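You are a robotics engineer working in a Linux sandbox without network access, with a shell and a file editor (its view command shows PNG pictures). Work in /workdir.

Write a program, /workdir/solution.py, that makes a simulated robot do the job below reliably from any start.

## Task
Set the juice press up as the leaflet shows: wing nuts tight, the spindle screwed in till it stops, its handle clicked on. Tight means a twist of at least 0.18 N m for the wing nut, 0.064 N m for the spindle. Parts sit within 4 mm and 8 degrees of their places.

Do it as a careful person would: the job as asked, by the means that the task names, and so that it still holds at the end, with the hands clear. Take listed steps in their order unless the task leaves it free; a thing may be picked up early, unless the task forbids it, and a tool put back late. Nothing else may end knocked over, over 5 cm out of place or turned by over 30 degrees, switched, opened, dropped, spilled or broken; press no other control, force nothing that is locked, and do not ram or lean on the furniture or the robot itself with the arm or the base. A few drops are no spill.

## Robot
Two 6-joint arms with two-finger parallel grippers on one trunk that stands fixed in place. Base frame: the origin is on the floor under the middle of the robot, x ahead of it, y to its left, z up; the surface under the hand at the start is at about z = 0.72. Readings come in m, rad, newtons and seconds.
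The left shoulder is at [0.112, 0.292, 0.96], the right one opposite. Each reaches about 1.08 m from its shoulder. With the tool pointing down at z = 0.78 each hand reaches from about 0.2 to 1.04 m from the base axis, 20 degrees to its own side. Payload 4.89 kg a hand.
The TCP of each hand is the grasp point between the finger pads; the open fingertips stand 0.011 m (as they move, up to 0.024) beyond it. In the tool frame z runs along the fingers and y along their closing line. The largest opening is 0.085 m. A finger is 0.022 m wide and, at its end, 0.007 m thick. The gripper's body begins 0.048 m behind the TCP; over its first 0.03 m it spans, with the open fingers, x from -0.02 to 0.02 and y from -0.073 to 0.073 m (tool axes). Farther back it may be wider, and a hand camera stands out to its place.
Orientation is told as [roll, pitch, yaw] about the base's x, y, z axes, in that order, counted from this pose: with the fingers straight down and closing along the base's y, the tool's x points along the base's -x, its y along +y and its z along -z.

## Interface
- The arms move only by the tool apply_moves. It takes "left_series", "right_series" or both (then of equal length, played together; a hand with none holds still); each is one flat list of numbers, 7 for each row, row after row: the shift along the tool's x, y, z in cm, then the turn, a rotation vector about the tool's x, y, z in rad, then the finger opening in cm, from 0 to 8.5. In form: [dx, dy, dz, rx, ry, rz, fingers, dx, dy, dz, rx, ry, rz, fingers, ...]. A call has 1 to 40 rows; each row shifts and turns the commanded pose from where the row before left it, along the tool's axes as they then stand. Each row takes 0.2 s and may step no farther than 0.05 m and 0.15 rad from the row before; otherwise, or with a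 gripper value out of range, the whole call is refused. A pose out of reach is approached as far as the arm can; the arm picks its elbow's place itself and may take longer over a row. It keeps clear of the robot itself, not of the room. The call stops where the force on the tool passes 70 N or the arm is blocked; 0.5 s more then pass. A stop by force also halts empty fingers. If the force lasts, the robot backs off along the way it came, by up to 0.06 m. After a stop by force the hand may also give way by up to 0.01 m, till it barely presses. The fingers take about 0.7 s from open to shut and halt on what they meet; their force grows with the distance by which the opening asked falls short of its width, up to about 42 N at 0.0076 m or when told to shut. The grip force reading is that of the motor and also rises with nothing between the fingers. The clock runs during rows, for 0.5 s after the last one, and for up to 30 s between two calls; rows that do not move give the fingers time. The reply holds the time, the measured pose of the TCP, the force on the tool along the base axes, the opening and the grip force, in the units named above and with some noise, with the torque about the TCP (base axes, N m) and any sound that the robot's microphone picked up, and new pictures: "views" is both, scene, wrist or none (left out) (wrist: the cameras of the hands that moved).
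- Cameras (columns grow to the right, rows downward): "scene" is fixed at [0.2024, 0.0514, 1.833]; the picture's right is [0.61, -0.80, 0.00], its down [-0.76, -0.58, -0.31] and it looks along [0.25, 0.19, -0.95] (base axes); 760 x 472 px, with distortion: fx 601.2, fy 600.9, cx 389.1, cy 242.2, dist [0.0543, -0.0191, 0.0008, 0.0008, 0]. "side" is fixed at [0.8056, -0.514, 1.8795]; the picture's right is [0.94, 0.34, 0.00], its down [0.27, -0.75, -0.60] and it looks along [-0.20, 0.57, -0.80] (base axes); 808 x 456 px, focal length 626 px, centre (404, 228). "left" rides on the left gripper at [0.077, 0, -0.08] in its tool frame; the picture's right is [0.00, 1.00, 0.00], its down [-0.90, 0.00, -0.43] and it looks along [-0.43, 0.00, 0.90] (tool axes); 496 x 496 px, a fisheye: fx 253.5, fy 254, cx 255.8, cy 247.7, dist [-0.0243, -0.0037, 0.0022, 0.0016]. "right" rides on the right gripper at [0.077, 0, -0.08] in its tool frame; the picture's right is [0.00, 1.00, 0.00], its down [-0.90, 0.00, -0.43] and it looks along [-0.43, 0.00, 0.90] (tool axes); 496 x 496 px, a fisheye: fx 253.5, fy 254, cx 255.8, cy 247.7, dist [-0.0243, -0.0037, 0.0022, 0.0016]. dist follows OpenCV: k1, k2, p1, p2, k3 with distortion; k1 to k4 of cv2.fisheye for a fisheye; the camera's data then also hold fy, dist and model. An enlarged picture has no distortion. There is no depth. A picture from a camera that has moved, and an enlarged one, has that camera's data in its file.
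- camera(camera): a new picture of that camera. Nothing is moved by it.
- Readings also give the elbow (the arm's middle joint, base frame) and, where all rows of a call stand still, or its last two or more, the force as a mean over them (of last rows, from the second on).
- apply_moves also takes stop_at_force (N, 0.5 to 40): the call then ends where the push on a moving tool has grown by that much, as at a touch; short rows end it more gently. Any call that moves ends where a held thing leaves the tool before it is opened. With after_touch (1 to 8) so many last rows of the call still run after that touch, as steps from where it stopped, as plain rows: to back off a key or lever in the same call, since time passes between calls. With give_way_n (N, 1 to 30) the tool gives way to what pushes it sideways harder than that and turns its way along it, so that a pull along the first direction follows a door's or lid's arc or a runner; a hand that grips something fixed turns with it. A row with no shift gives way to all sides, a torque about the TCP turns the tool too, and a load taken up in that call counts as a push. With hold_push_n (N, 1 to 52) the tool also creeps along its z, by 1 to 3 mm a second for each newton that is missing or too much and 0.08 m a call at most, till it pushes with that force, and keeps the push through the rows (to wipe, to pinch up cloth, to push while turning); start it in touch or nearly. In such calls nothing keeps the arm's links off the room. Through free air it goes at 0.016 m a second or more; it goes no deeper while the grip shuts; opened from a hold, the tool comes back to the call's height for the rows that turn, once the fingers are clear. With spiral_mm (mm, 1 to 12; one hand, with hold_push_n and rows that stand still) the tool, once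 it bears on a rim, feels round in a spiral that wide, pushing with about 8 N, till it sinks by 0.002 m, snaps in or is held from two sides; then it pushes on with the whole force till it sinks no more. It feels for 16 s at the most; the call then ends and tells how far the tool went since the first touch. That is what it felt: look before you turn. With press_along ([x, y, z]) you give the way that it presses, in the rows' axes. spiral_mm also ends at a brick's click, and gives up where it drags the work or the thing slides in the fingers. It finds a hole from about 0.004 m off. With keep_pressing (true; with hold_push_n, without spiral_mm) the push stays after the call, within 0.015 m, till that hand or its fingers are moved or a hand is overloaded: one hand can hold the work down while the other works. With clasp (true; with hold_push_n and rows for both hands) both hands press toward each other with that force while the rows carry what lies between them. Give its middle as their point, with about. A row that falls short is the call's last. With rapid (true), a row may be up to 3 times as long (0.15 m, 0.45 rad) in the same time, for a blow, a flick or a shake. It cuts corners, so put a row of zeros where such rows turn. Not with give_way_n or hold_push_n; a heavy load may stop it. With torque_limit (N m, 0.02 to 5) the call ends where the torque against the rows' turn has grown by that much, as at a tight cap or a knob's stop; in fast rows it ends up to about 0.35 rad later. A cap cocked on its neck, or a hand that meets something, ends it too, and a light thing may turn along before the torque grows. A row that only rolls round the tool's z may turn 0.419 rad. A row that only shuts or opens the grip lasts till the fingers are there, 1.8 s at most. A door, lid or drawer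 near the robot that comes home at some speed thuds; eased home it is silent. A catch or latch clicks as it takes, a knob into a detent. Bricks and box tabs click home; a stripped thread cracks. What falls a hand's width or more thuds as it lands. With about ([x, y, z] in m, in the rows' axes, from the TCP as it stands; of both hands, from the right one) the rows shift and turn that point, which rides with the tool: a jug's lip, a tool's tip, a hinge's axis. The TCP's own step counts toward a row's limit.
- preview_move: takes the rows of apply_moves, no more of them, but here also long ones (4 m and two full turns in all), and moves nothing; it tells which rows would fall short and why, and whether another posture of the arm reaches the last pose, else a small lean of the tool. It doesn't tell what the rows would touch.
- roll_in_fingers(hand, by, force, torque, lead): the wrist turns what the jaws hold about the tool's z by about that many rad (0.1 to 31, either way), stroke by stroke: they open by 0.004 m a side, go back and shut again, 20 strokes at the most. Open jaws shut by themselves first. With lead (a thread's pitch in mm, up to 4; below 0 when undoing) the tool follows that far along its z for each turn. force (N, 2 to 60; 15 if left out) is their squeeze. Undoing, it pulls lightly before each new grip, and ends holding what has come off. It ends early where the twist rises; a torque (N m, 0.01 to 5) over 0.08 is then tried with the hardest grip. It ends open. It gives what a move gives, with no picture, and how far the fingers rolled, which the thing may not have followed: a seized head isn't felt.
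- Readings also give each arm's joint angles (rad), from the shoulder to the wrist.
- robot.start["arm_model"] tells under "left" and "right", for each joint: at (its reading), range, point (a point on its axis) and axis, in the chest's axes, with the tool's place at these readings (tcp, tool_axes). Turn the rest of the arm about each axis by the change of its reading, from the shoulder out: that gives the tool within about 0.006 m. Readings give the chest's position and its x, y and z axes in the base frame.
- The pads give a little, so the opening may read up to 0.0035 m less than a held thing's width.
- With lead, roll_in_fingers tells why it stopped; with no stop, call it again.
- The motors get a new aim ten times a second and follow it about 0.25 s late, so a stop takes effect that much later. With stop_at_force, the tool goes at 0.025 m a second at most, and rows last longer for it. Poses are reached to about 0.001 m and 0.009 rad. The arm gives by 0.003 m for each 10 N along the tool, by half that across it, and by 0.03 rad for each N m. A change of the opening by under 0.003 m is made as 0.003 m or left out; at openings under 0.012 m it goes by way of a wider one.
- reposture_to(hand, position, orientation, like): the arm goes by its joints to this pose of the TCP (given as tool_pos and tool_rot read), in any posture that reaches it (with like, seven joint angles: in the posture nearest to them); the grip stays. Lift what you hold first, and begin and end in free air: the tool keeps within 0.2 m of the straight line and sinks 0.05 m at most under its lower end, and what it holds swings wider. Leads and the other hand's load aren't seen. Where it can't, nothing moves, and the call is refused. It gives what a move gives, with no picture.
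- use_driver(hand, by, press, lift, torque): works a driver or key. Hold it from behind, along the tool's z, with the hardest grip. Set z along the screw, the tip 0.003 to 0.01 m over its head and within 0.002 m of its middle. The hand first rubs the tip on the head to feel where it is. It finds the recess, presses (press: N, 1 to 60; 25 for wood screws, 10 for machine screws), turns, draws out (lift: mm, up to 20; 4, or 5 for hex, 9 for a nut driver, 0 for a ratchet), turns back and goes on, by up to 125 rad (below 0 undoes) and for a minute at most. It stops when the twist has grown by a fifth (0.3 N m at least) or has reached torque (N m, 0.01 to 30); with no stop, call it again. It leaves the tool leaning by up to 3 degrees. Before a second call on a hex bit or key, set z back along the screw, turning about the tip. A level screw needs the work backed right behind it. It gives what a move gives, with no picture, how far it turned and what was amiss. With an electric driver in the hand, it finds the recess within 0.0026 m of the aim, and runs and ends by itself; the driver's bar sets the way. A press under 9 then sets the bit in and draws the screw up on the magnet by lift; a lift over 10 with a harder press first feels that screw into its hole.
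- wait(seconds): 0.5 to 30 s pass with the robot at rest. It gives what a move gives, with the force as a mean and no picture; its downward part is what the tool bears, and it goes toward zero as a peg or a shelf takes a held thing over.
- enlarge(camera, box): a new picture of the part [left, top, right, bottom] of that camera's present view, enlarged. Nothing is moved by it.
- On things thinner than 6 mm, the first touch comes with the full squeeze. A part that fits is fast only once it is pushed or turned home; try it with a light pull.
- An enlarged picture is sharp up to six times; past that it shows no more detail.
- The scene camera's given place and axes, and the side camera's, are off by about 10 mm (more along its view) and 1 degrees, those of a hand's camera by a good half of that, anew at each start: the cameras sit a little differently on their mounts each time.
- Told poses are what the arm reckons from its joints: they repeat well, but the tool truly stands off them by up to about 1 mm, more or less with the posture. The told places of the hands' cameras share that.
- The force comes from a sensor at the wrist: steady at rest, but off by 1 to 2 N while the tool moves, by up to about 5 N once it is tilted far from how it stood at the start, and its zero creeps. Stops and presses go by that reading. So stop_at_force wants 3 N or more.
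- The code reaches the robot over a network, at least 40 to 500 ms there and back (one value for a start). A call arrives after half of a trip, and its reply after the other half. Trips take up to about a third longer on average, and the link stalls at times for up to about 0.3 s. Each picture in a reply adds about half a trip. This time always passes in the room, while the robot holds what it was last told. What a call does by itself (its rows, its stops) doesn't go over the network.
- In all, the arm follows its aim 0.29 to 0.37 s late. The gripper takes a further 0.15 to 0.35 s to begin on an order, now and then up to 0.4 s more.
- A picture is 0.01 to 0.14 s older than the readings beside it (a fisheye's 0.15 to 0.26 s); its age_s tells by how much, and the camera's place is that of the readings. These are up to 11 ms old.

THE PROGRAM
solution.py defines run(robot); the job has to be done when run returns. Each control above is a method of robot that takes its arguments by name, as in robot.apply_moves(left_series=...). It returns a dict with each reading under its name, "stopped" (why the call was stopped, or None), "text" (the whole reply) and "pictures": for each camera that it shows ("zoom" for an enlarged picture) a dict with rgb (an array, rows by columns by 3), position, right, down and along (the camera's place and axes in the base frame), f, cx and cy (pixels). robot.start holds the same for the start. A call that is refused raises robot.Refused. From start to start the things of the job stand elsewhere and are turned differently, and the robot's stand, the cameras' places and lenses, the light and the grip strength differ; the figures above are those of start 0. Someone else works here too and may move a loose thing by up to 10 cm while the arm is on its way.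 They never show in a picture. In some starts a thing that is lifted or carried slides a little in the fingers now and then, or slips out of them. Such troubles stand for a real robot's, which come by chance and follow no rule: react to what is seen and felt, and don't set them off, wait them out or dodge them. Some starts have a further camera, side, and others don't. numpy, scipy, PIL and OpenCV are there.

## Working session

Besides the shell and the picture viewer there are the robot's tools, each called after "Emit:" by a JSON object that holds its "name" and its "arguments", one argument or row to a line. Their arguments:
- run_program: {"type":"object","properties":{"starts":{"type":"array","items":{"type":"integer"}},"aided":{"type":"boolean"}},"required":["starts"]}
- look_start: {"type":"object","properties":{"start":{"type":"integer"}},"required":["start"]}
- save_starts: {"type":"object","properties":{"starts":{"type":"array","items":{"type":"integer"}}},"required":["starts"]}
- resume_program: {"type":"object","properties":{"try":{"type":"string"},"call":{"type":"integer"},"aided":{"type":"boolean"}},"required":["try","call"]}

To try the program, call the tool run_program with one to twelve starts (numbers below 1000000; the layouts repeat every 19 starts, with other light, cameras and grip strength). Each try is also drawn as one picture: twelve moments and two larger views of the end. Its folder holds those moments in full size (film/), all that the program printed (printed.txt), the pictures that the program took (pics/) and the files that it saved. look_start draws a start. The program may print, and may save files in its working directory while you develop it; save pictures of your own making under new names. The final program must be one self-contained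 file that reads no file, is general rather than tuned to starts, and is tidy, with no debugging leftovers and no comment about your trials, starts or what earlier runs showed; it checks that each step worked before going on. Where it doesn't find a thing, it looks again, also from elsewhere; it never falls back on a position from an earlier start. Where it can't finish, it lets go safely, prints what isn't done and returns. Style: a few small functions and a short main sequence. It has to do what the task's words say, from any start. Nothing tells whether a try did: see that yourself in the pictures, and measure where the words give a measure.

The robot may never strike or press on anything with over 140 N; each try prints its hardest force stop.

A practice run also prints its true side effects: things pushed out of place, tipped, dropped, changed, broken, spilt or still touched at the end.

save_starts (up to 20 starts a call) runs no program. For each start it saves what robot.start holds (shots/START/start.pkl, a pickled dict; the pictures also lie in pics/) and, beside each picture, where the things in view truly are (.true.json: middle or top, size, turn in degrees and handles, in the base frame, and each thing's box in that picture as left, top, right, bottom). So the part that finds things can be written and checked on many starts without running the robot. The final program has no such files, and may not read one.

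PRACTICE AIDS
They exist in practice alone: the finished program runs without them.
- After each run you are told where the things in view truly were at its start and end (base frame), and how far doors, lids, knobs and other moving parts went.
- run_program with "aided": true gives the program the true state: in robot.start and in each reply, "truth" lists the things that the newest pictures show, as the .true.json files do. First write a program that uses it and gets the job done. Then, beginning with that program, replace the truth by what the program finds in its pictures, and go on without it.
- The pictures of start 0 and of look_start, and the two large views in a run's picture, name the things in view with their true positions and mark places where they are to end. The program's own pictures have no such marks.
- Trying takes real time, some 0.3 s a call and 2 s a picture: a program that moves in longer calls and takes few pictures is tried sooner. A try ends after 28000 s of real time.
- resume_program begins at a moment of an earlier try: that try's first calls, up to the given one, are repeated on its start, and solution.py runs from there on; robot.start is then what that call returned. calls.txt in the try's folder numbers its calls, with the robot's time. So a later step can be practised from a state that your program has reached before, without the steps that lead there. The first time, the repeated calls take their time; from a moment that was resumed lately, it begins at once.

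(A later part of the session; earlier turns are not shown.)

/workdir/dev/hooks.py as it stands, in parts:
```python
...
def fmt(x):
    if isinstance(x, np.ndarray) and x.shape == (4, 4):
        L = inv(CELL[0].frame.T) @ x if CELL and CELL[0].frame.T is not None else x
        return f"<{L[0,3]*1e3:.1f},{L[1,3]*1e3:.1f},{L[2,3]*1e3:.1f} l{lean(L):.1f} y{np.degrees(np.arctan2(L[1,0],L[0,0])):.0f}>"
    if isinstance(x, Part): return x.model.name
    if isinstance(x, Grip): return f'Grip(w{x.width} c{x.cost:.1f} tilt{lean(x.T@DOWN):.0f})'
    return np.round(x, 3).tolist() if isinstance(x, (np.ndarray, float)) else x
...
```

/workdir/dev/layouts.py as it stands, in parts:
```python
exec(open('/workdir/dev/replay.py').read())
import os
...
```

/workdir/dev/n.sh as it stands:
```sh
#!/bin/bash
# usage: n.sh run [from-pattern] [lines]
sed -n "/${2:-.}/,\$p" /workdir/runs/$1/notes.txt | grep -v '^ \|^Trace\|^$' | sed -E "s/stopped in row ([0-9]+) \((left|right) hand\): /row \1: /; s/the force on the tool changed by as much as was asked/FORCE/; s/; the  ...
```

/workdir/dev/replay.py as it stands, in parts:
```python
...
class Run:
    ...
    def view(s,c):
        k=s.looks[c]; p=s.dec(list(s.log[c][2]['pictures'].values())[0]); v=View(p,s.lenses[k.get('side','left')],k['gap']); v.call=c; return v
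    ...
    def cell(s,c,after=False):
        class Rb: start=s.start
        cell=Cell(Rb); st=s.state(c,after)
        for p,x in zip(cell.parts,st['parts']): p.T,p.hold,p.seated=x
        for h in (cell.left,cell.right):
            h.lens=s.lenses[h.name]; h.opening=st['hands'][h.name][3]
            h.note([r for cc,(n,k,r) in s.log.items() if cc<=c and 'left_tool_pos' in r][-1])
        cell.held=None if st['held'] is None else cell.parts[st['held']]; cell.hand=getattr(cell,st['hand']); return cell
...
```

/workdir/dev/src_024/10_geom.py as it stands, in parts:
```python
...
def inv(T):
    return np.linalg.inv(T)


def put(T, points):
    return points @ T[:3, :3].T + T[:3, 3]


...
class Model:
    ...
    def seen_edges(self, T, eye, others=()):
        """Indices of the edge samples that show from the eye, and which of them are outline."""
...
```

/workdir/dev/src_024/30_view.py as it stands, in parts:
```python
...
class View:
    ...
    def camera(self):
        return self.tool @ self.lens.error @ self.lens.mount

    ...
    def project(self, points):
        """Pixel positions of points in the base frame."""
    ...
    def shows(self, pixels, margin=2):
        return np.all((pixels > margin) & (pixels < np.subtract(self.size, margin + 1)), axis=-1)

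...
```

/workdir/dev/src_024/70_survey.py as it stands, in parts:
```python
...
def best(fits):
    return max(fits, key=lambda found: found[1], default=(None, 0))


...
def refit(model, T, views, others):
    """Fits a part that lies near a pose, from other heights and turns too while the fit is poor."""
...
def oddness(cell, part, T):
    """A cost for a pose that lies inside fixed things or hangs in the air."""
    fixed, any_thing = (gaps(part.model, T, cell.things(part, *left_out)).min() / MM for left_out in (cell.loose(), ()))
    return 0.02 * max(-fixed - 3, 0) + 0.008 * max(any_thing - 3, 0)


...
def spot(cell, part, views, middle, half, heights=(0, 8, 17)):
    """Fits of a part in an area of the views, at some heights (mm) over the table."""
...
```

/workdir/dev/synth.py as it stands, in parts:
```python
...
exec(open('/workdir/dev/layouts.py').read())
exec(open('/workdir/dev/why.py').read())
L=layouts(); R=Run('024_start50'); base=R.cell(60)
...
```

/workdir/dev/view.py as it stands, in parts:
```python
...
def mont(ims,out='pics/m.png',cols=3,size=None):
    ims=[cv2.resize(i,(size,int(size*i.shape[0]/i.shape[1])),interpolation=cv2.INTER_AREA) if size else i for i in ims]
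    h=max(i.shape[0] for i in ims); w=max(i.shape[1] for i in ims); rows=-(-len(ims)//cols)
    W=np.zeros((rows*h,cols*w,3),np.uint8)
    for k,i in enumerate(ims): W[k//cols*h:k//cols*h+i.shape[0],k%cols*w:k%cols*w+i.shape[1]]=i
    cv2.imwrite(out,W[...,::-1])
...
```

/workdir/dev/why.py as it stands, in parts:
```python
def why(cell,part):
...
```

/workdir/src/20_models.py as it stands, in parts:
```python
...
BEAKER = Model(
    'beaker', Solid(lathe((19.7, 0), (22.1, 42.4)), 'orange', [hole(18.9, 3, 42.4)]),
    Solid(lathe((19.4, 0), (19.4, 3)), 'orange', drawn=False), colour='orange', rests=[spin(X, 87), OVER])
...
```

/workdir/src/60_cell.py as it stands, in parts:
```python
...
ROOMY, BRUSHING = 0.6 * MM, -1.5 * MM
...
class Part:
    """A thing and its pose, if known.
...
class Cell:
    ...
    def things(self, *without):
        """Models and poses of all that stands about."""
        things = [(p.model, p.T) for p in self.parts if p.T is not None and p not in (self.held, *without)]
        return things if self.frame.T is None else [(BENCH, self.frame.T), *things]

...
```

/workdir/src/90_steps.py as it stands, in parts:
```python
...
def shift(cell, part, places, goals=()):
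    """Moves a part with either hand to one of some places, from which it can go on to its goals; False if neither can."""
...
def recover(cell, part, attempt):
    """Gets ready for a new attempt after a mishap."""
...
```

Emit:
{"name": "run_program", "arguments": {
  "starts": [56,61,62,63,64,65,66,67,68,69]
}}

```text
start 56: the program ran to its end; ended at 2045 s after 794 calls; force stops 0; side effects: none; picture: runs/025_start56/film.png
truly, at the start (base frame, m): juice beaker middle [0.434, 0.304, 0.741], turned 15.0 degrees; juice pan middle [0.663, 0.475, 0.732], turned -123.0 degrees; drain disc middle [0.365, 0.121, 0.725], turned 123.0 degrees; press basket middle [0.352, 0.547, 0.757], turned 143.0 degrees; pressing plate middle [0.487, 0.434, 0.736], turned 161.0 degrees; cross beam middle [0.786, -0.045, 0.744], turned 7.0 degrees; washer middle [0.495, 0.082, 0.738], turned -90.0 degrees; washer middle [0.495, 0.017, 0.738], turned -90.0 degrees; wing nut middle [0.6, -0.084, 0.729], turned 165.0 degrees; wing nut middle [0.536, 0.151, 0.73], turned 88.0 degrees; spindle middle [0.585, -0.043, 0.784], turned -90.0 degrees; press handle middle [0.349, 0.003, 0.729], turned 142.0 degrees; parts board middle [0.617, 0.022, 0.74], turned -90.0 degrees; cone sieve middle [0.57, -0.164, 0.76], turned 89.0 degrees
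truly, at the end (base frame, m): juice beaker middle [0.534, 0.262, 0.753], turned -60.0 degrees; juice pan middle [0.612, 0.261, 0.794], turned -90.0 degrees; drain disc middle [0.626, 0.261, 0.791], turned 3.0 degrees; press basket middle [0.627, 0.261, 0.828], turned 50.0 degrees; pressing plate middle [0.627, 0.262, 0.865], turned 141.0 degrees; cross beam middle [0.624, 0.262, 0.928], turned 90.0 degrees; washer middle [0.625, 0.34, 0.932], turned -164.0 degrees; washer middle [0.625, 0.184, 0.932], turned 180.0 degrees; wing nut middle [0.625, 0.184, 0.944], turned 76.0 degrees; wing nut middle [0.625, 0.34, 0.944], turned 78.0 degrees; spindle middle [0.624, 0.262, 0.939], turned -61.0 degrees; press handle middle [0.624, 0.262, 0.993], turned -89.0 degrees
pressing plate, attempt 1: the arm did not arrive: dropped on purpose
pressing plate, attempt 2: the pressing plate is not in the hand
wing nut, attempt 1: the arm did not arrive: dropped on purpose
wing nut, attempt 2: the wing nut is not in the hand
wing nut, attempt 1: the wing nut did not come free
wing nut, attempt 2: the wing nut is not in the hand
wing nut, attempt 3: the arm did not arrive: dropped on purpose
wing nut, attempt 4: the wing nut is not in the hand
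spindle, attempt 1: the arm did not arrive: dropped on purpose
spindle, attempt 2: the spindle is not in the hand
handle, attempt 1: the arm did not arrive: dropped on purpose
handle, attempt 2: the handle is not in the hand
The juice press is set up.

start 61: the program ran to its end; ended at 1425 s after 664 calls; force stops 0; side effects: none; picture: runs/025_start61/film.png
truly, at the start (base frame, m): juice beaker middle [0.809, 0.399, 0.741], turned -1.0 degrees; juice pan middle [0.789, 0.528, 0.732], turned -47.0 degrees; drain disc middle [0.513, 0.125, 0.725], turned 12.0 degrees; press basket middle [0.636, 0.421, 0.757], turned -89.0 degrees; pressing plate middle [0.499, 0.414, 0.736], turned 92.0 degrees; cross beam middle [0.572, 0.059, 0.746], turned 89.0 degrees; washer middle [0.592, 0.082, 0.739], turned -91.0 degrees; washer middle [0.593, 0.017, 0.74], turned -90.0 degrees; wing nut middle [0.418, 0.07, 0.728], turned 166.0 degrees; wing nut middle [0.649, 0.023, 0.736], turned 125.0 degrees; spindle middle [0.685, -0.043, 0.784], turned -90.0 degrees; press handle middle [0.807, 0.198, 0.734], turned 165.0 degrees; auger middle [0.59, -0.214, 0.76], turned -96.0 degrees
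truly, at the end (base frame, m): juice beaker middle [0.634, 0.262, 0.753], turned -46.0 degrees; juice pan middle [0.711, 0.262, 0.794], turned -89.0 degrees; drain disc middle [0.725, 0.262, 0.791], turned 133.0 degrees; press basket middle [0.725, 0.263, 0.828], turned -87.0 degrees; pressing plate middle [0.725, 0.262, 0.865], turned 150.0 degrees; cross beam middle [0.725, 0.263, 0.928], turned -90.0 degrees; washer middle [0.725, 0.341, 0.932], turned -166.0 degrees; washer middle [0.726, 0.185, 0.932], turned 178.0 degrees; wing nut middle [0.725, 0.184, 0.944], turned -58.0 degrees; wing nut middle [0.725, 0.34, 0.944], turned 65.0 degrees; spindle middle [0.725, 0.263, 0.939], turned 29.0 degrees; press handle middle [0.725, 0.263, 0.993], turned -90.0 degrees
beaker, attempt 1: the beaker is no longer there
spindle, attempt 1: the arm did not arrive: dropped on purpose
spindle, attempt 2: the spindle is not in the hand
handle, attempt 1: the arm did not arrive: dropped on purpose
handle, attempt 2: the handle is not in the hand
The juice press is set up.

start 62: the program ran to its end; ended at 1404 s after 608 calls; force stops 0; side effects: none; picture: runs/025_start62/film.png
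truly, at the start (base frame, m): juice beaker middle [0.366, 0.485, 0.741], turned 83.0 degrees; juice pan middle [0.689, 0.469, 0.732], turned -86.0 degrees; drain disc middle [0.315, 0.133, 0.725], turned -165.0 degrees; press basket middle [0.408, 0.282, 0.757], turned -172.0 degrees; pressing plate middle [0.664, 0.592, 0.736], turned 169.0 degrees; cross beam middle [0.754, 0.188, 0.738], turned 86.0 degrees; washer middle [0.495, 0.082, 0.738], turned -90.0 degrees; washer middle [0.495, 0.017, 0.738], turned -90.0 degrees; wing nut middle [0.432, -0.048, 0.728], turned 177.0 degrees; wing nut middle [0.679, 0.141, 0.728], turned -149.0 degrees; spindle middle [0.585, -0.043, 0.784], turned -90.0 degrees; press handle middle [0.595, 0.048, 0.737], turned -120.0 degrees; parts board middle [0.618, 0.022, 0.74], turned -90.0 degrees; cone sieve middle [0.57, -0.164, 0.76], turned 89.0 degrees; mill seal middle [0.66, -0.14, 0.76], turned -13.0 degrees; auger middle [0.49, -0.214, 0.76], turned -96.0 degrees
truly, at the end (base frame, m): juice beaker middle [0.535, 0.262, 0.753], turned 5.0 degrees; juice pan middle [0.612, 0.262, 0.794], turned -90.0 degrees; drain disc middle [0.626, 0.261, 0.791], turned 76.0 degrees; press basket middle [0.627, 0.261, 0.828], turned -171.0 degrees; pressing plate middle [0.627, 0.26, 0.865], turned -131.0 degrees; cross beam middle [0.624, 0.262, 0.928], turned 90.0 degrees; washer middle [0.624, 0.34, 0.932], turned -165.0 degrees; washer middle [0.625, 0.185, 0.932], turned 169.0 degrees; wing nut middle [0.625, 0.184, 0.944], turned -150.0 degrees; wing nut middle [0.625, 0.34, 0.944], turned -117.0 degrees; spindle middle [0.624, 0.262, 0.939], turned 87.0 degrees; press handle middle [0.624, 0.262, 0.993], turned 90.0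 degrees
wing nut, attempt 1: the arm did not arrive: dropped on purpose
wing nut, attempt 2: the wing nut is not in the hand
spindle, attempt 1: the arm did not arrive: dropped on purpose
spindle, attempt 2: the spindle is not in the hand
handle, attempt 1: the arm did not arrive: dropped on purpose
handle, attempt 2: the handle is not in the hand
The juice press is set up.

start 63: the program ran to its end; ended at 3818 s after 1081 calls; force stops 0; side effects: none; picture: runs/025_start63/film.png
truly, at the start (base frame, m): juice beaker middle [0.486, 0.348, 0.741], turned -63.0 degrees; juice pan middle [0.819, 0.389, 0.732], turned -93.0 degrees; drain disc middle [0.73, 0.022, 0.733], turned -90.0 degrees; press basket middle [0.611, 0.496, 0.757], turned -53.0 degrees; pressing plate middle [0.969, 0.516, 0.736], turned -102.0 degrees; cross beam middle [0.719, 0.012, 0.752], turned -144.0 degrees; washer middle [0.645, 0.032, 0.738], turned -90.0 degrees; washer middle [0.645, -0.033, 0.739], turned -91.0 degrees; wing nut middle [0.929, -0.052, 0.728], turned -5.0 degrees; wing nut middle [0.916, -0.107, 0.736], turned 51.0 degrees; spindle middle [0.735, -0.093, 0.784], turned -90.0 degrees; press handle middle [0.535, 0.15, 0.729], turned 152.0 degrees; cone sieve middle [0.72, -0.214, 0.76], turned 89.0 degrees; auger middle [0.64, -0.264, 0.76], turned -96.0 degrees; parts board middle [0.768, -0.028, 0.74], turned -90.0 degrees; mill seal middle [0.81, -0.19, 0.76], turned -13.0 degrees
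truly, at the end (base frame, m): juice beaker middle [0.684, 0.212, 0.753], turned -91.0 degrees; juice pan middle [0.967, 0.344, 0.78], turned 116.0 degrees; drain disc middle [0.73, 0.022, 0.733], turned -90.0 degrees; press basket middle [0.611, 0.496, 0.757], turned -53.0 degrees; pressing plate middle [0.969, 0.516, 0.736], turned -102.0 degrees; cross beam middle [0.719, 0.012, 0.752], turned -144.0 degrees; washer middle [0.645, 0.032, 0.738], turned -90.0 degrees; washer middle [0.645, -0.033, 0.739], turned -91.0 degrees; wing nut middle [0.929, -0.052, 0.728], turned -5.0 degrees; wing nut middle [0.916, -0.107, 0.736], turned 51.0 degrees; spindle middle [0.735, -0.093, 0.784], turned -90.0 degrees; press handle middle [0.535, 0.15, 0.729], turned 152.0 degrees
pan, attempt 1: the arm did not arrive: dropped on purpose
pan, attempt 2: the pan is not in the hand
pan, attempt 3: the pan was not found
pan, attempt 4: the pan was not found
pan, attempt 5: the pan was not found
pan, attempt 6: the pan was not found
pan, attempt 7: the pan was not found
pan, attempt 8: the pan was not found
pan, attempt 9: the pan was not found
pan, attempt 10: the pan was not found
pan, attempt 11: the pan was not found
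pan, attempt 12: the pan was not found
Stopped: the pan could not be fitted. Not fitted: pan, drain disc, basket, pressing plate, cross beam, washer, washer, wing nut, wing nut, spindle, handle

start 64: the program ran to its end; ended at 2112 s after 909 calls; force stops 0; side effects: none; picture: runs/025_start64/film.png
truly, at the start (base frame, m): juice beaker middle [0.438, 0.496, 0.741], turned 45.0 degrees; juice pan middle [0.738, 0.434, 0.732], turned -80.0 degrees; drain disc middle [0.428, 0.103, 0.725], turned 45.0 degrees; press basket middle [0.52, 0.383, 0.757], turned 106.0 degrees; pressing plate middle [0.601, 0.496, 0.736], turned -180.0 degrees; cross beam middle [0.734, 0.087, 0.74], turned 40.0 degrees; washer middle [0.545, 0.032, 0.738], turned -90.0 degrees; washer middle [0.545, -0.033, 0.738], turned -90.0 degrees; wing nut middle [0.763, -0.027, 0.736], turned 144.0 degrees; wing nut middle [0.752, -0.089, 0.736], turned -125.0 degrees; spindle middle [0.635, -0.093, 0.784], turned -90.0 degrees; press handle middle [0.446, 0.236, 0.729], turned -144.0 degrees; cone sieve middle [0.62, -0.214, 0.76], turned 89.0 degrees; parts board middle [0.668, -0.028, 0.74], turned -90.0 degrees; auger middle [0.54, -0.264, 0.76], turned -96.0 degrees
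truly, at the end (base frame, m): juice beaker middle [0.442, 0.497, 0.741], turned 24.0 degrees; juice pan middle [0.738, 0.434, 0.732], turned -80.0 degrees; drain disc middle [0.428, 0.103, 0.725], turned 45.0 degrees; press basket middle [0.443, 0.369, 0.757], turned 77.0 degrees; pressing plate middle [0.601, 0.496, 0.736], turned -180.0 degrees; cross beam middle [0.734, 0.087, 0.74], turned 40.0 degrees; washer middle [0.545, 0.032, 0.738], turned -90.0 degrees; washer middle [0.545, -0.033, 0.738], turned -90.0 degrees; wing nut middle [0.763, -0.027, 0.736], turned 144.0 degrees; wing nut middle [0.752, -0.089, 0.736], turned -125.0 degrees; spindle middle [0.635, -0.093, 0.784], turned -90.0 degrees; press handle middle [0.446, 0.236, 0.729], turned -144.0 degrees
beaker, attempt 1: the arm did not arrive: dropped on purpose
beaker, attempt 2: the beaker is not in the hand
beaker, attempt 3: the beaker was not found
beaker, attempt 4: the beaker was not found
beaker, attempt 5: the beaker was not found
beaker, attempt 6: the beaker was not found
beaker, attempt 7: the beaker was not found
beaker, attempt 8: the beaker was not found
beaker, attempt 9: the beaker was not found
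beaker, attempt 10: the beaker was not found
beaker, attempt 11: the beaker was not found
beaker, attempt 12: the beaker was not found
Stopped: the beaker could not be fitted. Not fitted: beaker, pan, drain disc, basket, pressing plate, cross beam, washer, washer, wing nut, wing nut, spindle, handle

start 65: the program ran to its end; ended at 1967 s after 889 calls; force stops 0; side effects: none; picture: runs/025_start65/film.png
truly, at the start (base frame, m): juice beaker middle [0.446, 0.442, 0.741], turned 20.0 degrees; juice pan middle [0.788, 0.416, 0.732], turned -86.0 degrees; drain disc middle [0.491, -0.033, 0.725], turned 178.0 degrees; press basket middle [0.504, 0.265, 0.757], turned -48.0 degrees; pressing plate middle [0.58, 0.399, 0.736], turned -148.0 degrees; cross beam middle [0.84, -0.028, 0.751], turned -90.0 degrees; washer middle [0.595, 0.032, 0.738], turned -90.0 degrees; washer middle [0.595, -0.033, 0.738], turned -90.0 degrees; wing nut middle [0.791, -0.041, 0.736], turned 49.0 degrees; wing nut middle [0.553, 0.027, 0.728], turned -101.0 degrees; spindle middle [0.685, -0.093, 0.784], turned -90.0 degrees; press handle middle [0.725, 0.067, 0.737], turned 28.0 degrees
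truly, at the end (base frame, m): juice beaker middle [0.635, 0.212, 0.753], turned -26.0 degrees; juice pan middle [0.712, 0.212, 0.794], turned -90.0 degrees; drain disc middle [0.726, 0.211, 0.791], turned -137.0 degrees; press basket middle [0.726, 0.21, 0.828], turned -64.0 degrees; pressing plate middle [0.725, 0.211, 0.865], turned -90.0 degrees; cross beam middle [0.724, 0.212, 0.928], turned 90.0 degrees; washer middle [0.726, 0.29, 0.932], turned -30.0 degrees; washer middle [0.724, 0.134, 0.932], turned 180.0 degrees; wing nut middle [0.725, 0.29, 0.944], turned 62.0 degrees; wing nut middle [0.725, 0.134, 0.944], turned 49.0 degrees; spindle middle [0.724, 0.212, 0.939], turned -100.0 degrees; press handle middle [0.729, 0.097, 0.729], turned -3.0 degrees
washer, attempt 1: the arm did not arrive: dropped on purpose
washer, attempt 2: the washer is not in the hand
wing nut, attempt 1: the arm did not arrive: dropped on purpose
wing nut, attempt 2: the wing nut is not in the hand
wing nut, attempt 3: the fingers met something beside the wing nut
wing nut, attempt 4: the fingers met something beside the wing nut
wing nut, attempt 5: the fingers met something beside the wing nut
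wing nut, attempt 6: the fingers met something beside the wing nut
spindle, attempt 1: the arm did not arrive: dropped on purpose
spindle, attempt 2: the spindle is not in the hand
spindle, attempt 3: the spindle slid in the fingers
handle, attempt 1: the fingers met something beside the handle
handle, attempt 2: the fingers met something beside the handle
handle, attempt 3: the fingers met something beside the handle
handle, attempt 4: the fingers met something beside the handle
handle, attempt 5: the fingers met something beside the handle
handle, attempt 6: the fingers met something beside the handle
handle, attempt 7: the fingers met something beside the handle
handle, attempt 8: the fingers met something beside the handle
handle, attempt 9: the fingers met something beside the handle
handle, attempt 10: the fingers met something beside the handle
handle, attempt 11: the fingers met something beside the handle
handle, attempt 12: the fingers met something beside the handle
Stopped: the handle could not be fitted. Not fitted: handle

start 66: the program ran to its end; ended at 503 s after 234 calls; force stops 0; side effects: none; picture: runs/025_start66/film.png
truly, at the start (base frame, m): juice beaker middle [0.358, 0.287, 0.741], turned 56.0 degrees; juice pan middle [0.666, 0.5, 0.732], turned 55.0 degrees; drain disc middle [0.556, 0.076, 0.733], turned -172.0 degrees; press basket middle [0.474, 0.44, 0.757], turned -55.0 degrees; pressing plate middle [0.486, 0.561, 0.736], turned 91.0 degrees; cross beam middle [0.645, 0.117, 0.748], turned -35.0 degrees; washer middle [0.495, 0.082, 0.738], turned -90.0 degrees; washer middle [0.495, 0.017, 0.738], turned -90.0 degrees; wing nut middle [0.642, -0.004, 0.736], turned 109.0 degrees; wing nut middle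 [0.452, 0.249, 0.728], turned -52.0 degrees; spindle middle [0.585, -0.043, 0.784], turned -90.0 degrees; press handle middle [0.368, 0.061, 0.729], turned 130.0 degrees; parts board middle [0.618, 0.022, 0.74], turned -90.0 degrees; cone sieve middle [0.57, -0.164, 0.76], turned 89.0 degrees; mill seal middle [0.66, -0.14, 0.76], turned -13.0 degrees; brass collar middle [0.645, -0.195, 0.76], turned -124.0 degrees
truly, at the end (base frame, m): juice beaker middle [0.542, 0.328, 0.753], turned -50.0 degrees; juice pan middle [0.666, 0.5, 0.732], turned 55.0 degrees; drain disc middle [0.556, 0.076, 0.733], turned -172.0 degrees; press basket middle [0.415, 0.442, 0.757], turned -25.0 degrees; pressing plate middle [0.486, 0.561, 0.736], turned 91.0 degrees; cross beam middle [0.645, 0.117, 0.748], turned -35.0 degrees; washer middle [0.495, 0.082, 0.738], turned -90.0 degrees; washer middle [0.495, 0.017, 0.738], turned -90.0 degrees; wing nut middle [0.642, -0.004, 0.736], turned 109.0 degrees; wing nut middle [0.394, 0.241, 0.728], turned -89.0 degrees; spindle middle [0.585, -0.043, 0.784], turned -90.0 degrees; press handle middle [0.368, 0.061, 0.729], turned 130.0 degrees
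beaker, attempt 1: the arm did not arrive: dropped on purpose
beaker, attempt 2: the beaker does not sit in its place
beaker, attempt 3: the beaker cannot be reached
beaker, attempt 4: the beaker cannot be reached
beaker, attempt 5: the beaker cannot be reached
beaker, attempt 6: the beaker cannot be reached
beaker, attempt 7: the beaker cannot be reached
beaker, attempt 8: the beaker cannot be reached
beaker, attempt 9: the beaker cannot be reached
beaker, attempt 10: the beaker cannot be reached
beaker, attempt 11: the beaker cannot be reached
beaker, attempt 12: the beaker cannot be reached
Stopped: the beaker could not be fitted. Not fitted: beaker, pan, drain disc, basket, pressing plate, cross beam, washer, washer, wing nut, wing nut, spindle, handle

start 67: the program ran to its end; ended at 1748 s after 674 calls; force stops 0; side effects: none; picture: runs/025_start67/film.png
truly, at the start (base frame, m): juice beaker middle [0.616, 0.48, 0.741], turned -100.0 degrees; juice pan middle [0.927, 0.421, 0.732], turned -108.0 degrees; drain disc middle [0.651, -0.127, 0.725], turned -6.0 degrees; press basket middle [0.671, 0.263, 0.757], turned 148.0 degrees; pressing plate middle [0.782, 0.447, 0.736], turned 86.0 degrees; cross beam middle [0.959, 0.089, 0.743], turned 83.0 degrees; washer middle [0.745, 0.032, 0.738], turned -90.0 degrees; washer middle [0.745, -0.033, 0.738], turned -90.0 degrees; wing nut middle [0.605, 0.081, 0.728], turned 163.0 degrees; wing nut middle [0.889, -0.005, 0.736], turned -162.0 degrees; spindle middle [0.835, -0.093, 0.784], turned -90.0 degrees; press handle middle [0.869, 0.074, 0.737], turned -47.0 degrees; auger middle [0.74, -0.264, 0.76], turned -96.0 degrees; cone sieve middle [0.82, -0.214, 0.76], turned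 89.0 degrees
truly, at the end (base frame, m): juice beaker middle [0.784, 0.213, 0.753], turned 173.0 degrees; juice pan middle [0.862, 0.212, 0.794], turned -91.0 degrees; drain disc middle [0.876, 0.212, 0.791], turned -53.0 degrees; press basket middle [0.876, 0.211, 0.828], turned 76.0 degrees; pressing plate middle [0.876, 0.212, 0.865], turned -168.0 degrees; cross beam middle [0.875, 0.211, 0.928], turned 90.0 degrees; washer middle [0.875, 0.29, 0.932], turned -150.0 degrees; washer middle [0.875, 0.134, 0.932], turned 179.0 degrees; wing nut middle [0.875, 0.134, 0.944], turned 107.0 degrees; wing nut middle [0.875, 0.29, 0.944], turned 60.0 degrees; spindle middle [0.921, 0.002, 0.739], turned -62.0 degrees; press handle middle [0.581, 0.042, 0.729], turned -11.0 degrees
beaker, attempt 1: the arm did not arrive: dropped on purpose
beaker, attempt 2: the beaker is not in the hand
beaker, attempt 3: the beaker is no longer there
cross beam, attempt 1: the arm did not arrive: dropped on purpose
cross beam, attempt 2: the cross beam is not in the hand
washer, attempt 1: the arm did not arrive: dropped on purpose
washer, attempt 2: the washer is not in the hand
spindle, attempt 1: the arm did not arrive: dropped on purpose
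spindle, attempt 2: the spindle is not in the hand
spindle, attempt 3: the arm did not arrive: dropped on purpose
spindle, attempt 4: the handle is not in the hand
spindle, attempt 5: the spindle cannot be reached
spindle, attempt 6: the spindle cannot be reached
spindle, attempt 7: the spindle cannot be reached
spindle, attempt 8: the spindle cannot be reached
spindle, attempt 9: the spindle cannot be reached
spindle, attempt 10: the spindle cannot be reached
spindle, attempt 11: the spindle cannot be reached
spindle, attempt 12: the spindle cannot be reached
Stopped: the spindle could not be fitted. Not fitted: spindle, handle

start 68: the program ran to its end; ended at 1839 s after 718 calls; force stops 0; side effects: none; picture: runs/025_start68/film.png
truly, at the start (base frame, m): juice beaker middle [0.434, 0.277, 0.741], turned 124.0 degrees; juice pan middle [0.68, 0.388, 0.732], turned -93.0 degrees; drain disc middle [0.668, 0.044, 0.733], turned 175.0 degrees; press basket middle [0.532, 0.389, 0.757], turned -59.0 degrees; pressing plate middle [0.75, 0.518, 0.736], turned -117.0 degrees; cross beam middle [0.831, -0.069, 0.747], turned -2.0 degrees; washer middle [0.532, 0.037, 0.738], turned -91.0 degrees; washer middle [0.531, -0.028, 0.738], turned -91.0 degrees; wing nut middle [0.795, -0.117, 0.736], turned -57.0 degrees; wing nut middle [0.399, 0.148, 0.728], turned -115.0 degrees; spindle middle [0.62, -0.089, 0.784], turned -91.0 degrees; press handle middle [0.766, 0.225, 0.734], turned 40.0 degrees; cone sieve middle [0.62, -0.214, 0.76], turned 89.0 degrees
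truly, at the end (base frame, m): juice beaker middle [0.584, 0.212, 0.753], turned 34.0 degrees; juice pan middle [0.662, 0.212, 0.794], turned -90.0 degrees; drain disc middle [0.676, 0.212, 0.791], turned -95.0 degrees; press basket middle [0.677, 0.212, 0.828], turned -60.0 degrees; pressing plate middle [0.677, 0.212, 0.865], turned -82.0 degrees; cross beam middle [0.675, 0.213, 0.928], turned -90.0 degrees; washer middle [0.675, 0.289, 0.932], turned 15.0 degrees; washer middle [0.676, 0.134, 0.932], turned -179.0 degrees; wing nut middle [0.675, 0.134, 0.944], turned -70.0 degrees; wing nut middle [0.675, 0.29, 0.944], turned -178.0 degrees; spindle middle [0.711, 0.547, 0.731], turned -121.0 degrees; press handle middle [0.766, 0.225, 0.734], turned 40.0 degrees
pressing plate, attempt 1: the arm did not arrive: dropped on purpose
pressing plate, attempt 2: the pressing plate is not in the hand
spindle, attempt 1: the arm did not arrive: dropped on purpose
spindle, attempt 2: the spindle is not in the hand
spindle, attempt 3: the spindle cannot be reached
spindle, attempt 4: the spindle cannot be reached
spindle, attempt 5: the spindle cannot be reached
spindle, attempt 6: the spindle cannot be reached
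spindle, attempt 7: the spindle cannot be reached
spindle, attempt 8: the spindle cannot be reached
spindle, attempt 9: the spindle cannot be reached
spindle, attempt 10: the spindle cannot be reached
spindle, attempt 11: the spindle cannot be reached
spindle, attempt 12: the spindle cannot be reached
Stopped: the spindle could not be fitted. Not fitted: spindle, handle

start 69: the program ran to its end; ended at 5690 s after 926 calls; force stops 0; side effects: none; picture: runs/025_start69/film.png
truly, at the start (base frame, m): juice beaker middle [0.516, 0.586, 0.741], turned -102.0 degrees; juice pan middle [0.75, 0.493, 0.732], turned -91.0 degrees; drain disc middle [0.608, 0.482, 0.725], turned 46.0 degrees; press basket middle [0.452, 0.472, 0.757], turned -114.0 degrees; pressing plate middle [0.69, 0.613, 0.736], turned -88.0 degrees; cross beam middle [0.782, 0.176, 0.745], turned 105.0 degrees; washer middle [0.545, 0.132, 0.738], turned -90.0 degrees; washer middle [0.545, 0.067, 0.738], turned -90.0 degrees; wing nut middle [0.539, 0.0, 0.736], turned 24.0 degrees; wing nut middle [0.422, 0.165, 0.728], turned -123.0 degrees; spindle middle [0.635, 0.007, 0.784], turned -90.0 degrees; press handle middle [0.69, 0.138, 0.737], turned -124.0 degrees; cone sieve middle [0.62, -0.114, 0.76], turned 89.0 degrees; auger middle [0.54, -0.164, 0.76], turned -96.0 degrees
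truly, at the end (base frame, m): juice beaker middle [0.533, 0.677, 0.741], turned 5.0 degrees; juice pan middle [0.75, 0.493, 0.732], turned -91.0 degrees; drain disc middle [0.608, 0.482, 0.725], turned 46.0 degrees; press basket middle [0.452, 0.472, 0.757], turned -114.0 degrees; pressing plate middle [0.69, 0.613, 0.736], turned -88.0 degrees; cross beam middle [0.782, 0.176, 0.745], turned 105.0 degrees; washer middle [0.545, 0.132, 0.738], turned -90.0 degrees; washer middle [0.545, 0.067, 0.738], turned -90.0 degrees; wing nut middle [0.539, 0.0, 0.736], turned 24.0 degrees; wing nut middle [0.422, 0.165, 0.728], turned -123.0 degrees; spindle middle [0.635, 0.007, 0.784], turned -90.0 degrees; press handle middle [0.69, 0.138, 0.737], turned -124.0 degrees
beaker, attempt 1: the arm did not arrive: dropped on purpose
beaker, attempt 2: the beaker is not in the hand
beaker, attempt 3: the beaker was not found
beaker, attempt 4: the beaker was not found
beaker, attempt 5: the beaker was not found
beaker, attempt 6: the beaker was not found
beaker, attempt 7: the beaker was not found
beaker, attempt 8: the beaker was not found
beaker, attempt 9: the beaker was not found
beaker, attempt 10: the beaker was not found
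beaker, attempt 11: the beaker was not found
beaker, attempt 12: the beaker was not found
Stopped: the beaker could not be fitted. Not fitted: beaker, pan, drain disc, basket, pressing plate, cross beam, washer, washer, wing nut, wing nut, spindle, handle
```

```bash
cd /workdir
ls runs | tail -3; W=150 dev/n.sh 025_start64 'survey' 24; echo; W=150 dev/n.sh 025_start69 'survey' 14
```

```text
025_start67
025_start68
025_start69
[22 35s] survey missing [] cpu 41s
[26 72s]   find beaker <-236.8,284.3,-0.0 l0.0 y-2> 0.579
[29 77s]   approach Grip(w43 c0.0 tilt24) <-236.8,284.3,0.1 l0.0 y-2> 0.591 lean 24
[34 87s]   close_on gap 43.2 F [-0.8,0.4,1.5] off [-0.1,0.3,0.5]
[36 90s]   hold <-237.0,284.9,19.6 l1.0 y-2> moved [-0.7,0.1,0.3] [-0.3,1.0,0.2] 0.451 gap 43.2 F [-0.2,-0.3,-0.6]
[37 94s]      ! {} None [heard: thud] F [-0.9,0.4,0.2] M [-0.06,-0.09,-0.02]
[37 94s]    DROPPED beaker <-184.0,172.2,101.2 l8.9 y-43> 8 20 thud
[38 95s]    carry TROUBLE the arm did not arrive: dropped on purpose
[40 98s]  hold <-169.7,164.5,129.8 l41.2 y-31> moved [-5.9,-6.3,17.9] [24.5,22.7,-12.9] 0.397 gap 32.8 F [-0.7,0.5,0.0]
[42 104s]    carry TROUBLE the beaker is not in the hand
[129 571s]    search beaker <-243.1,304.2,26.2 l92.3 y24> cpu 46s
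[129 571s]   find beaker <-243.1,304.2,26.2 l92.3 y24> 0.459 cpu 47s
[129 571s]   approach None <-243.1,304.2,26.2 l92.3 y24> 0.459 lean 13
[129 571s]   put_aside False beaker <-243.1,304.2,26.2 l92.3 y24>
[133 585s]    find basket <-154.9,171.3,0.4 l0.0 y-1> 0.575
[136 593s]    approach Grip(w4 c0.0 tilt0) <-154.9,171.4,0.6 l0.0 y-1> 0.684 lean 0
[141 603s]    close_on gap 4.4 F [-0.4,0.2,0.8] off [-0.1,0.6,-0.1]
[143 606s]    hold <-154.5,174.9,17.3 l1.9 y-0> moved [-1.6,1.7,3.3] [-1.7,-0.9,-0.9] 0.587 gap 4.4 F [-0.4,0.1,-3.8]
[145 608s]     hold <-230.0,159.8,20.3 l0.4 y-30> moved [0.1,0.2,0.2] [-0.0,0.1,-0.2] 0.557 gap 4.4 F [0.1,0.7,-3.2]
[145 608s]    carry <-230.0,160.0,1.0 l0.0 y-30> 0.557 lean 2
[147 613s]    lower <-230.1,160.5,0.2 l0.1 y-30> gap 4.4 F [0.0,0.2,-3.1]
[149 618s]    release gap 12.1 F [-0.7,0.0,0.3]
[149 618s]   put_aside True basket <-230.1,160.5,0.2 l0.1 y-30> cpu 9s
[230 770s]     search TROUBLE the beaker was not found

[22 40s] survey missing [] cpu 44s
[26 77s]   find beaker <-158.6,274.4,0.2 l0.0 y1> 0.589
[29 82s]   approach Grip(w43 c0.0 tilt12) <-158.6,274.5,0.0 l0.0 y0> 0.574 lean 12
[34 93s]   close_on gap 42.8 F [0.5,0.1,1.2] off [-0.1,-0.4,-0.2]
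[36 96s]   hold <-157.5,274.7,19.4 l0.4 y0> moved [-0.1,-0.1,0.2] [0.3,-0.1,-0.2] 0.446 gap 42.8 F [0.5,0.7,-0.6]
[37 100s]      ! {} None [heard: thud] F [0.2,0.5,-0.1] M [-0.07,0.03,-0.03]
[37 100s]    DROPPED beaker <-100.7,39.1,100.9 l0.4 y-26> 9 14 thud
[38 102s]    carry TROUBLE the arm did not arrive: dropped on purpose
[131 654s]     search TROUBLE the beaker was not found
[217 1217s]     search TROUBLE the beaker was not found
[235 1293s]  take_stock <-7.6,-240.3,-0.4 l0.0 y-0> cpu 42s
[315 1827s]     search TROUBLE the beaker was not found
[401 2357s]     search TROUBLE the beaker was not found
[491 2899s]     search TROUBLE the beaker was not found
```

```bash
cd /workdir && export OMP_NUM_THREADS=1 OPENBLAS_NUM_THREADS=1 && cat > dev/at.py <<'E'
exec(open('/workdir/dev/replay.py').read())
exec(open('/workdir/dev/why.py').read())
def crop(v,p,r=.06,size=300,things=()):
    uv=v.project(np.array(p)); h=max(v.data['f']*r/np.linalg.norm(v.eye-p),10); s=size/2/h
    im=cv2.warpAffine(v.rgb,np.array([[s,0,size/2-s*uv[0]],[0,s,size/2-s*uv[1]]]),(size,size),flags=cv2.INTER_CUBIC)
    for m,T in things:
        for u in (v.project(put(T,m.edges[m.seen_edges(T,v.eye)[0],:3]))-uv)*s+size/2: cv2.circle(im,tuple(np.clip(u,-99,999).astype(int).tolist()),1,(0,255,255),-1)
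    cv2.putText(im,str(v.call),(3,14),0,.5,(255,255,0),1,cv2.LINE_AA); return im
def seeing(R,p,a,b):
    vs=[R.view(c) for c in R.looks if a<=c<=b]
    return [v for v in vs if v.shows(v.project(np.array(p)),5) and (np.array(p)-v.eye)@v.camera[:3,2]>0]
E
cat > /tmp/a.py <<'E'
exec(open('/workdir/dev/at.py').read())
ims=[]
for r,p,a,b in [('025_start64',(.442,.497,.741),42,135),('025_start69',(.533,.677,.741),38,131),('025_start63',(.967,.344,.78),55,150)]:
    R=Run(r); vs=seeing(R,p,a,b); print(r,[v.call for v in vs]); vs=vs[:4]+vs[-4:] if r[-1]=='4' else vs[:2]+vs[-2:]
    ims+=[crop(v,p,.09 if r[-1]=='3' else .06) for v in vs]
mont(ims,cols=4)
E
python /tmp/a.py
```

```text
025_start64 [65, 73, 79, 81, 93, 99, 101, 103, 105, 123, 125, 127, 129]
025_start69 [59, 67, 69, 71, 73, 75, 89, 91, 93, 95, 113, 115, 117, 119]
025_start63 [101, 103, 109, 111, 141, 148]
```

View /workdir/pics/m.png

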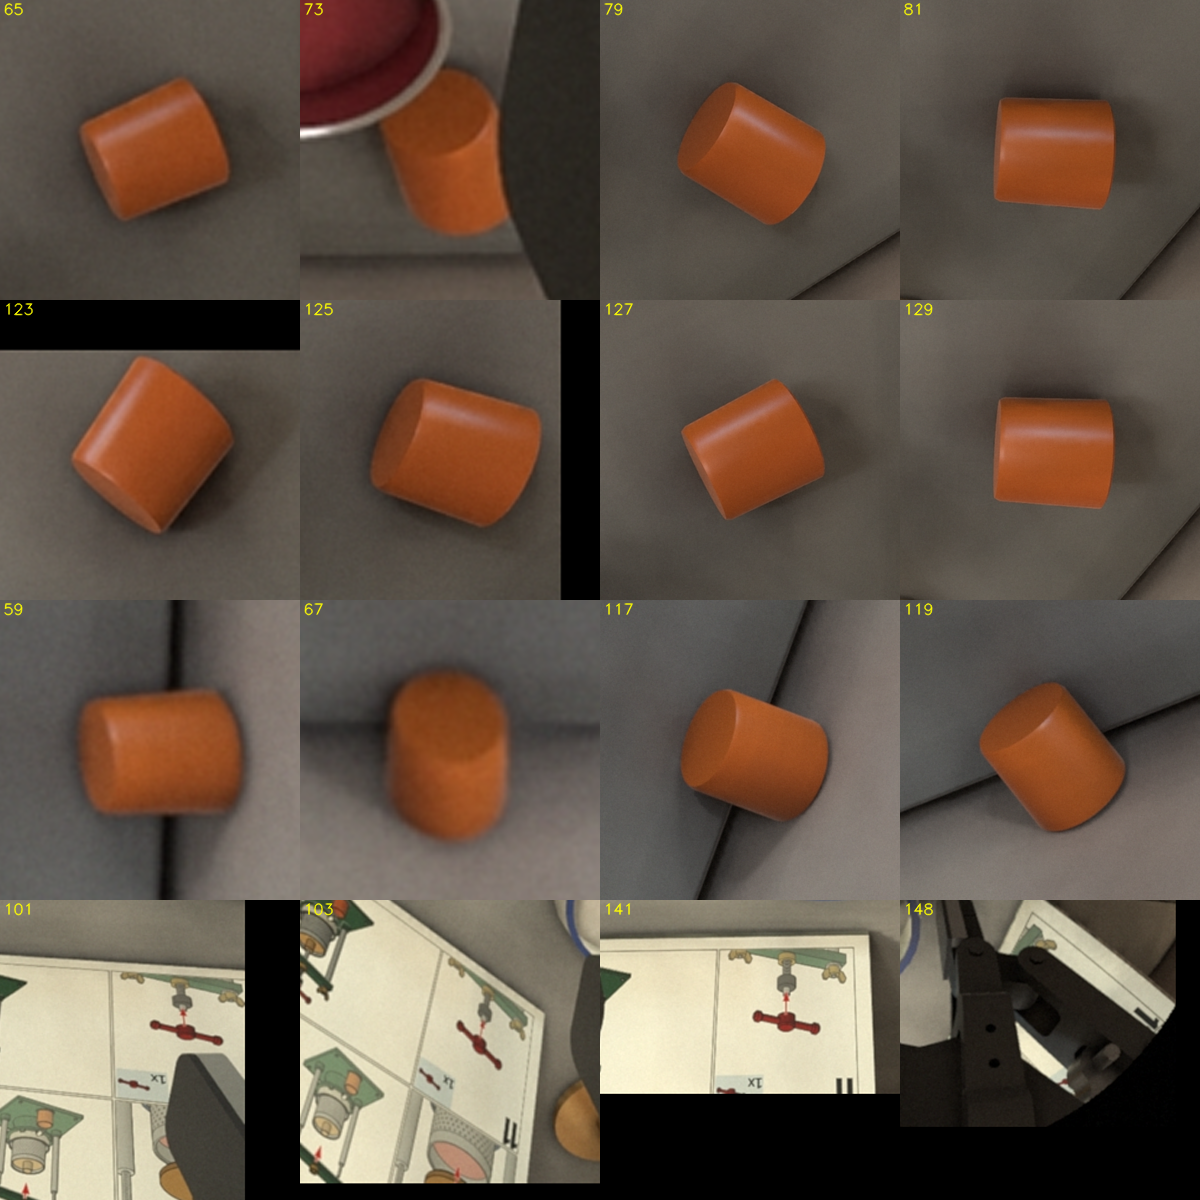

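```bash
cd /workdir && export OMP_NUM_THREADS=1 OPENBLAS_NUM_THREADS=1 && cat > /tmp/a.py <<'E'
exec(open('/workdir/dev/at.py').read())
ims=[]
for r,p,cs in [('025_start64',(.442,.497,.741),(79,81)),('025_start64',(.442,.497,.741),(127,129)),('025_start69',(.533,.677,.741),(117,119))]:
    R=Run(r); cell=R.cell(cs[1]); part=cell.parts[6]; vs=[R.view(c) for c in cs]; part.lost=True
    print(r,'start',R.fmt(part.T), 'true', put(inv(R.F),np.array(p))*1e3)
    fits=[refit(BEAKER,part.T,vs,cell.things(part)[1:])]+spot(cell,part,vs,np.array(p),.015,(0,8))
    for T,s in fits: print('   ',R.fmt(T),round(s,2),T is not None and round(oddness(cell,part,T),2))
    T=best(fits)[0]; ims+=[crop(v,p,.04,400,[(BEAKER,T)]) for v in vs]
mont(ims,cols=3)
E
python /tmp/a.py
```

```text
025_start64 start <-225.0,267.2,18.9 l87.2 y-156> true [-233.59  285.78   21.32]
    <-224.4,266.7,20.2 l87.9 y-157> 0.39 0.0
    <-231.3,288.5,-1.9 l7.6 y-1> 0.13 0.03
    <-224.4,266.8,20.2 l87.9 y-157> 0.39 0.0
    <-242.7,304.7,24.3 l92.4 y24> 0.33 0.0
    <-252.8,280.1,25.6 l74.1 y114> 0.13 0.03
    <-212.7,304.8,19.3 l120.9 y-65> 0.23 0.37
    <-238.8,284.6,46.3 l165.6 y-0> 0.14 0.0
025_start64 start <-224.9,266.8,19.9 l87.5 y-156> true [-233.59  285.78   21.32]
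    <-224.4,267.6,19.8 l85.0 y-155> 0.38 0.0
    <-234.0,287.5,-8.0 l1.1 y-1> 0.13 0.11
    <-224.4,267.6,19.9 l85.0 y-155> 0.38 0.0
    <-243.2,304.2,26.1 l92.3 y24> 0.42 0.0
    <-254.4,279.3,24.7 l79.1 y111> 0.26 0.02
    <-214.7,298.3,33.2 l98.5 y-62> 0.15 0.02
    <-236.4,283.7,48.8 l171.0 y-0> 0.11 0.0
025_start69 start <-139.8,345.4,20.1 l88.1 y-176> true [-142.03  364.91   20.8 ]
    <-139.6,345.7,19.6 l88.6 y-176> 0.43 0.17
    <-139.6,359.2,7.8 l2.9 y-1> 0.12 0.03
    <-143.3,387.2,24.4 l93.2 y5> 0.25 0.16
    <-139.6,345.7,19.6 l88.6 y-176> 0.43 0.17
    <-115.9,369.0,15.0 l113.3 y-85> 0.12 0.38
    <-162.0,366.2,6.1 l91.2 y92> 0.11 0.28
    <-135.6,356.5,55.6 l170.0 y-2> 0.14 0.05
```

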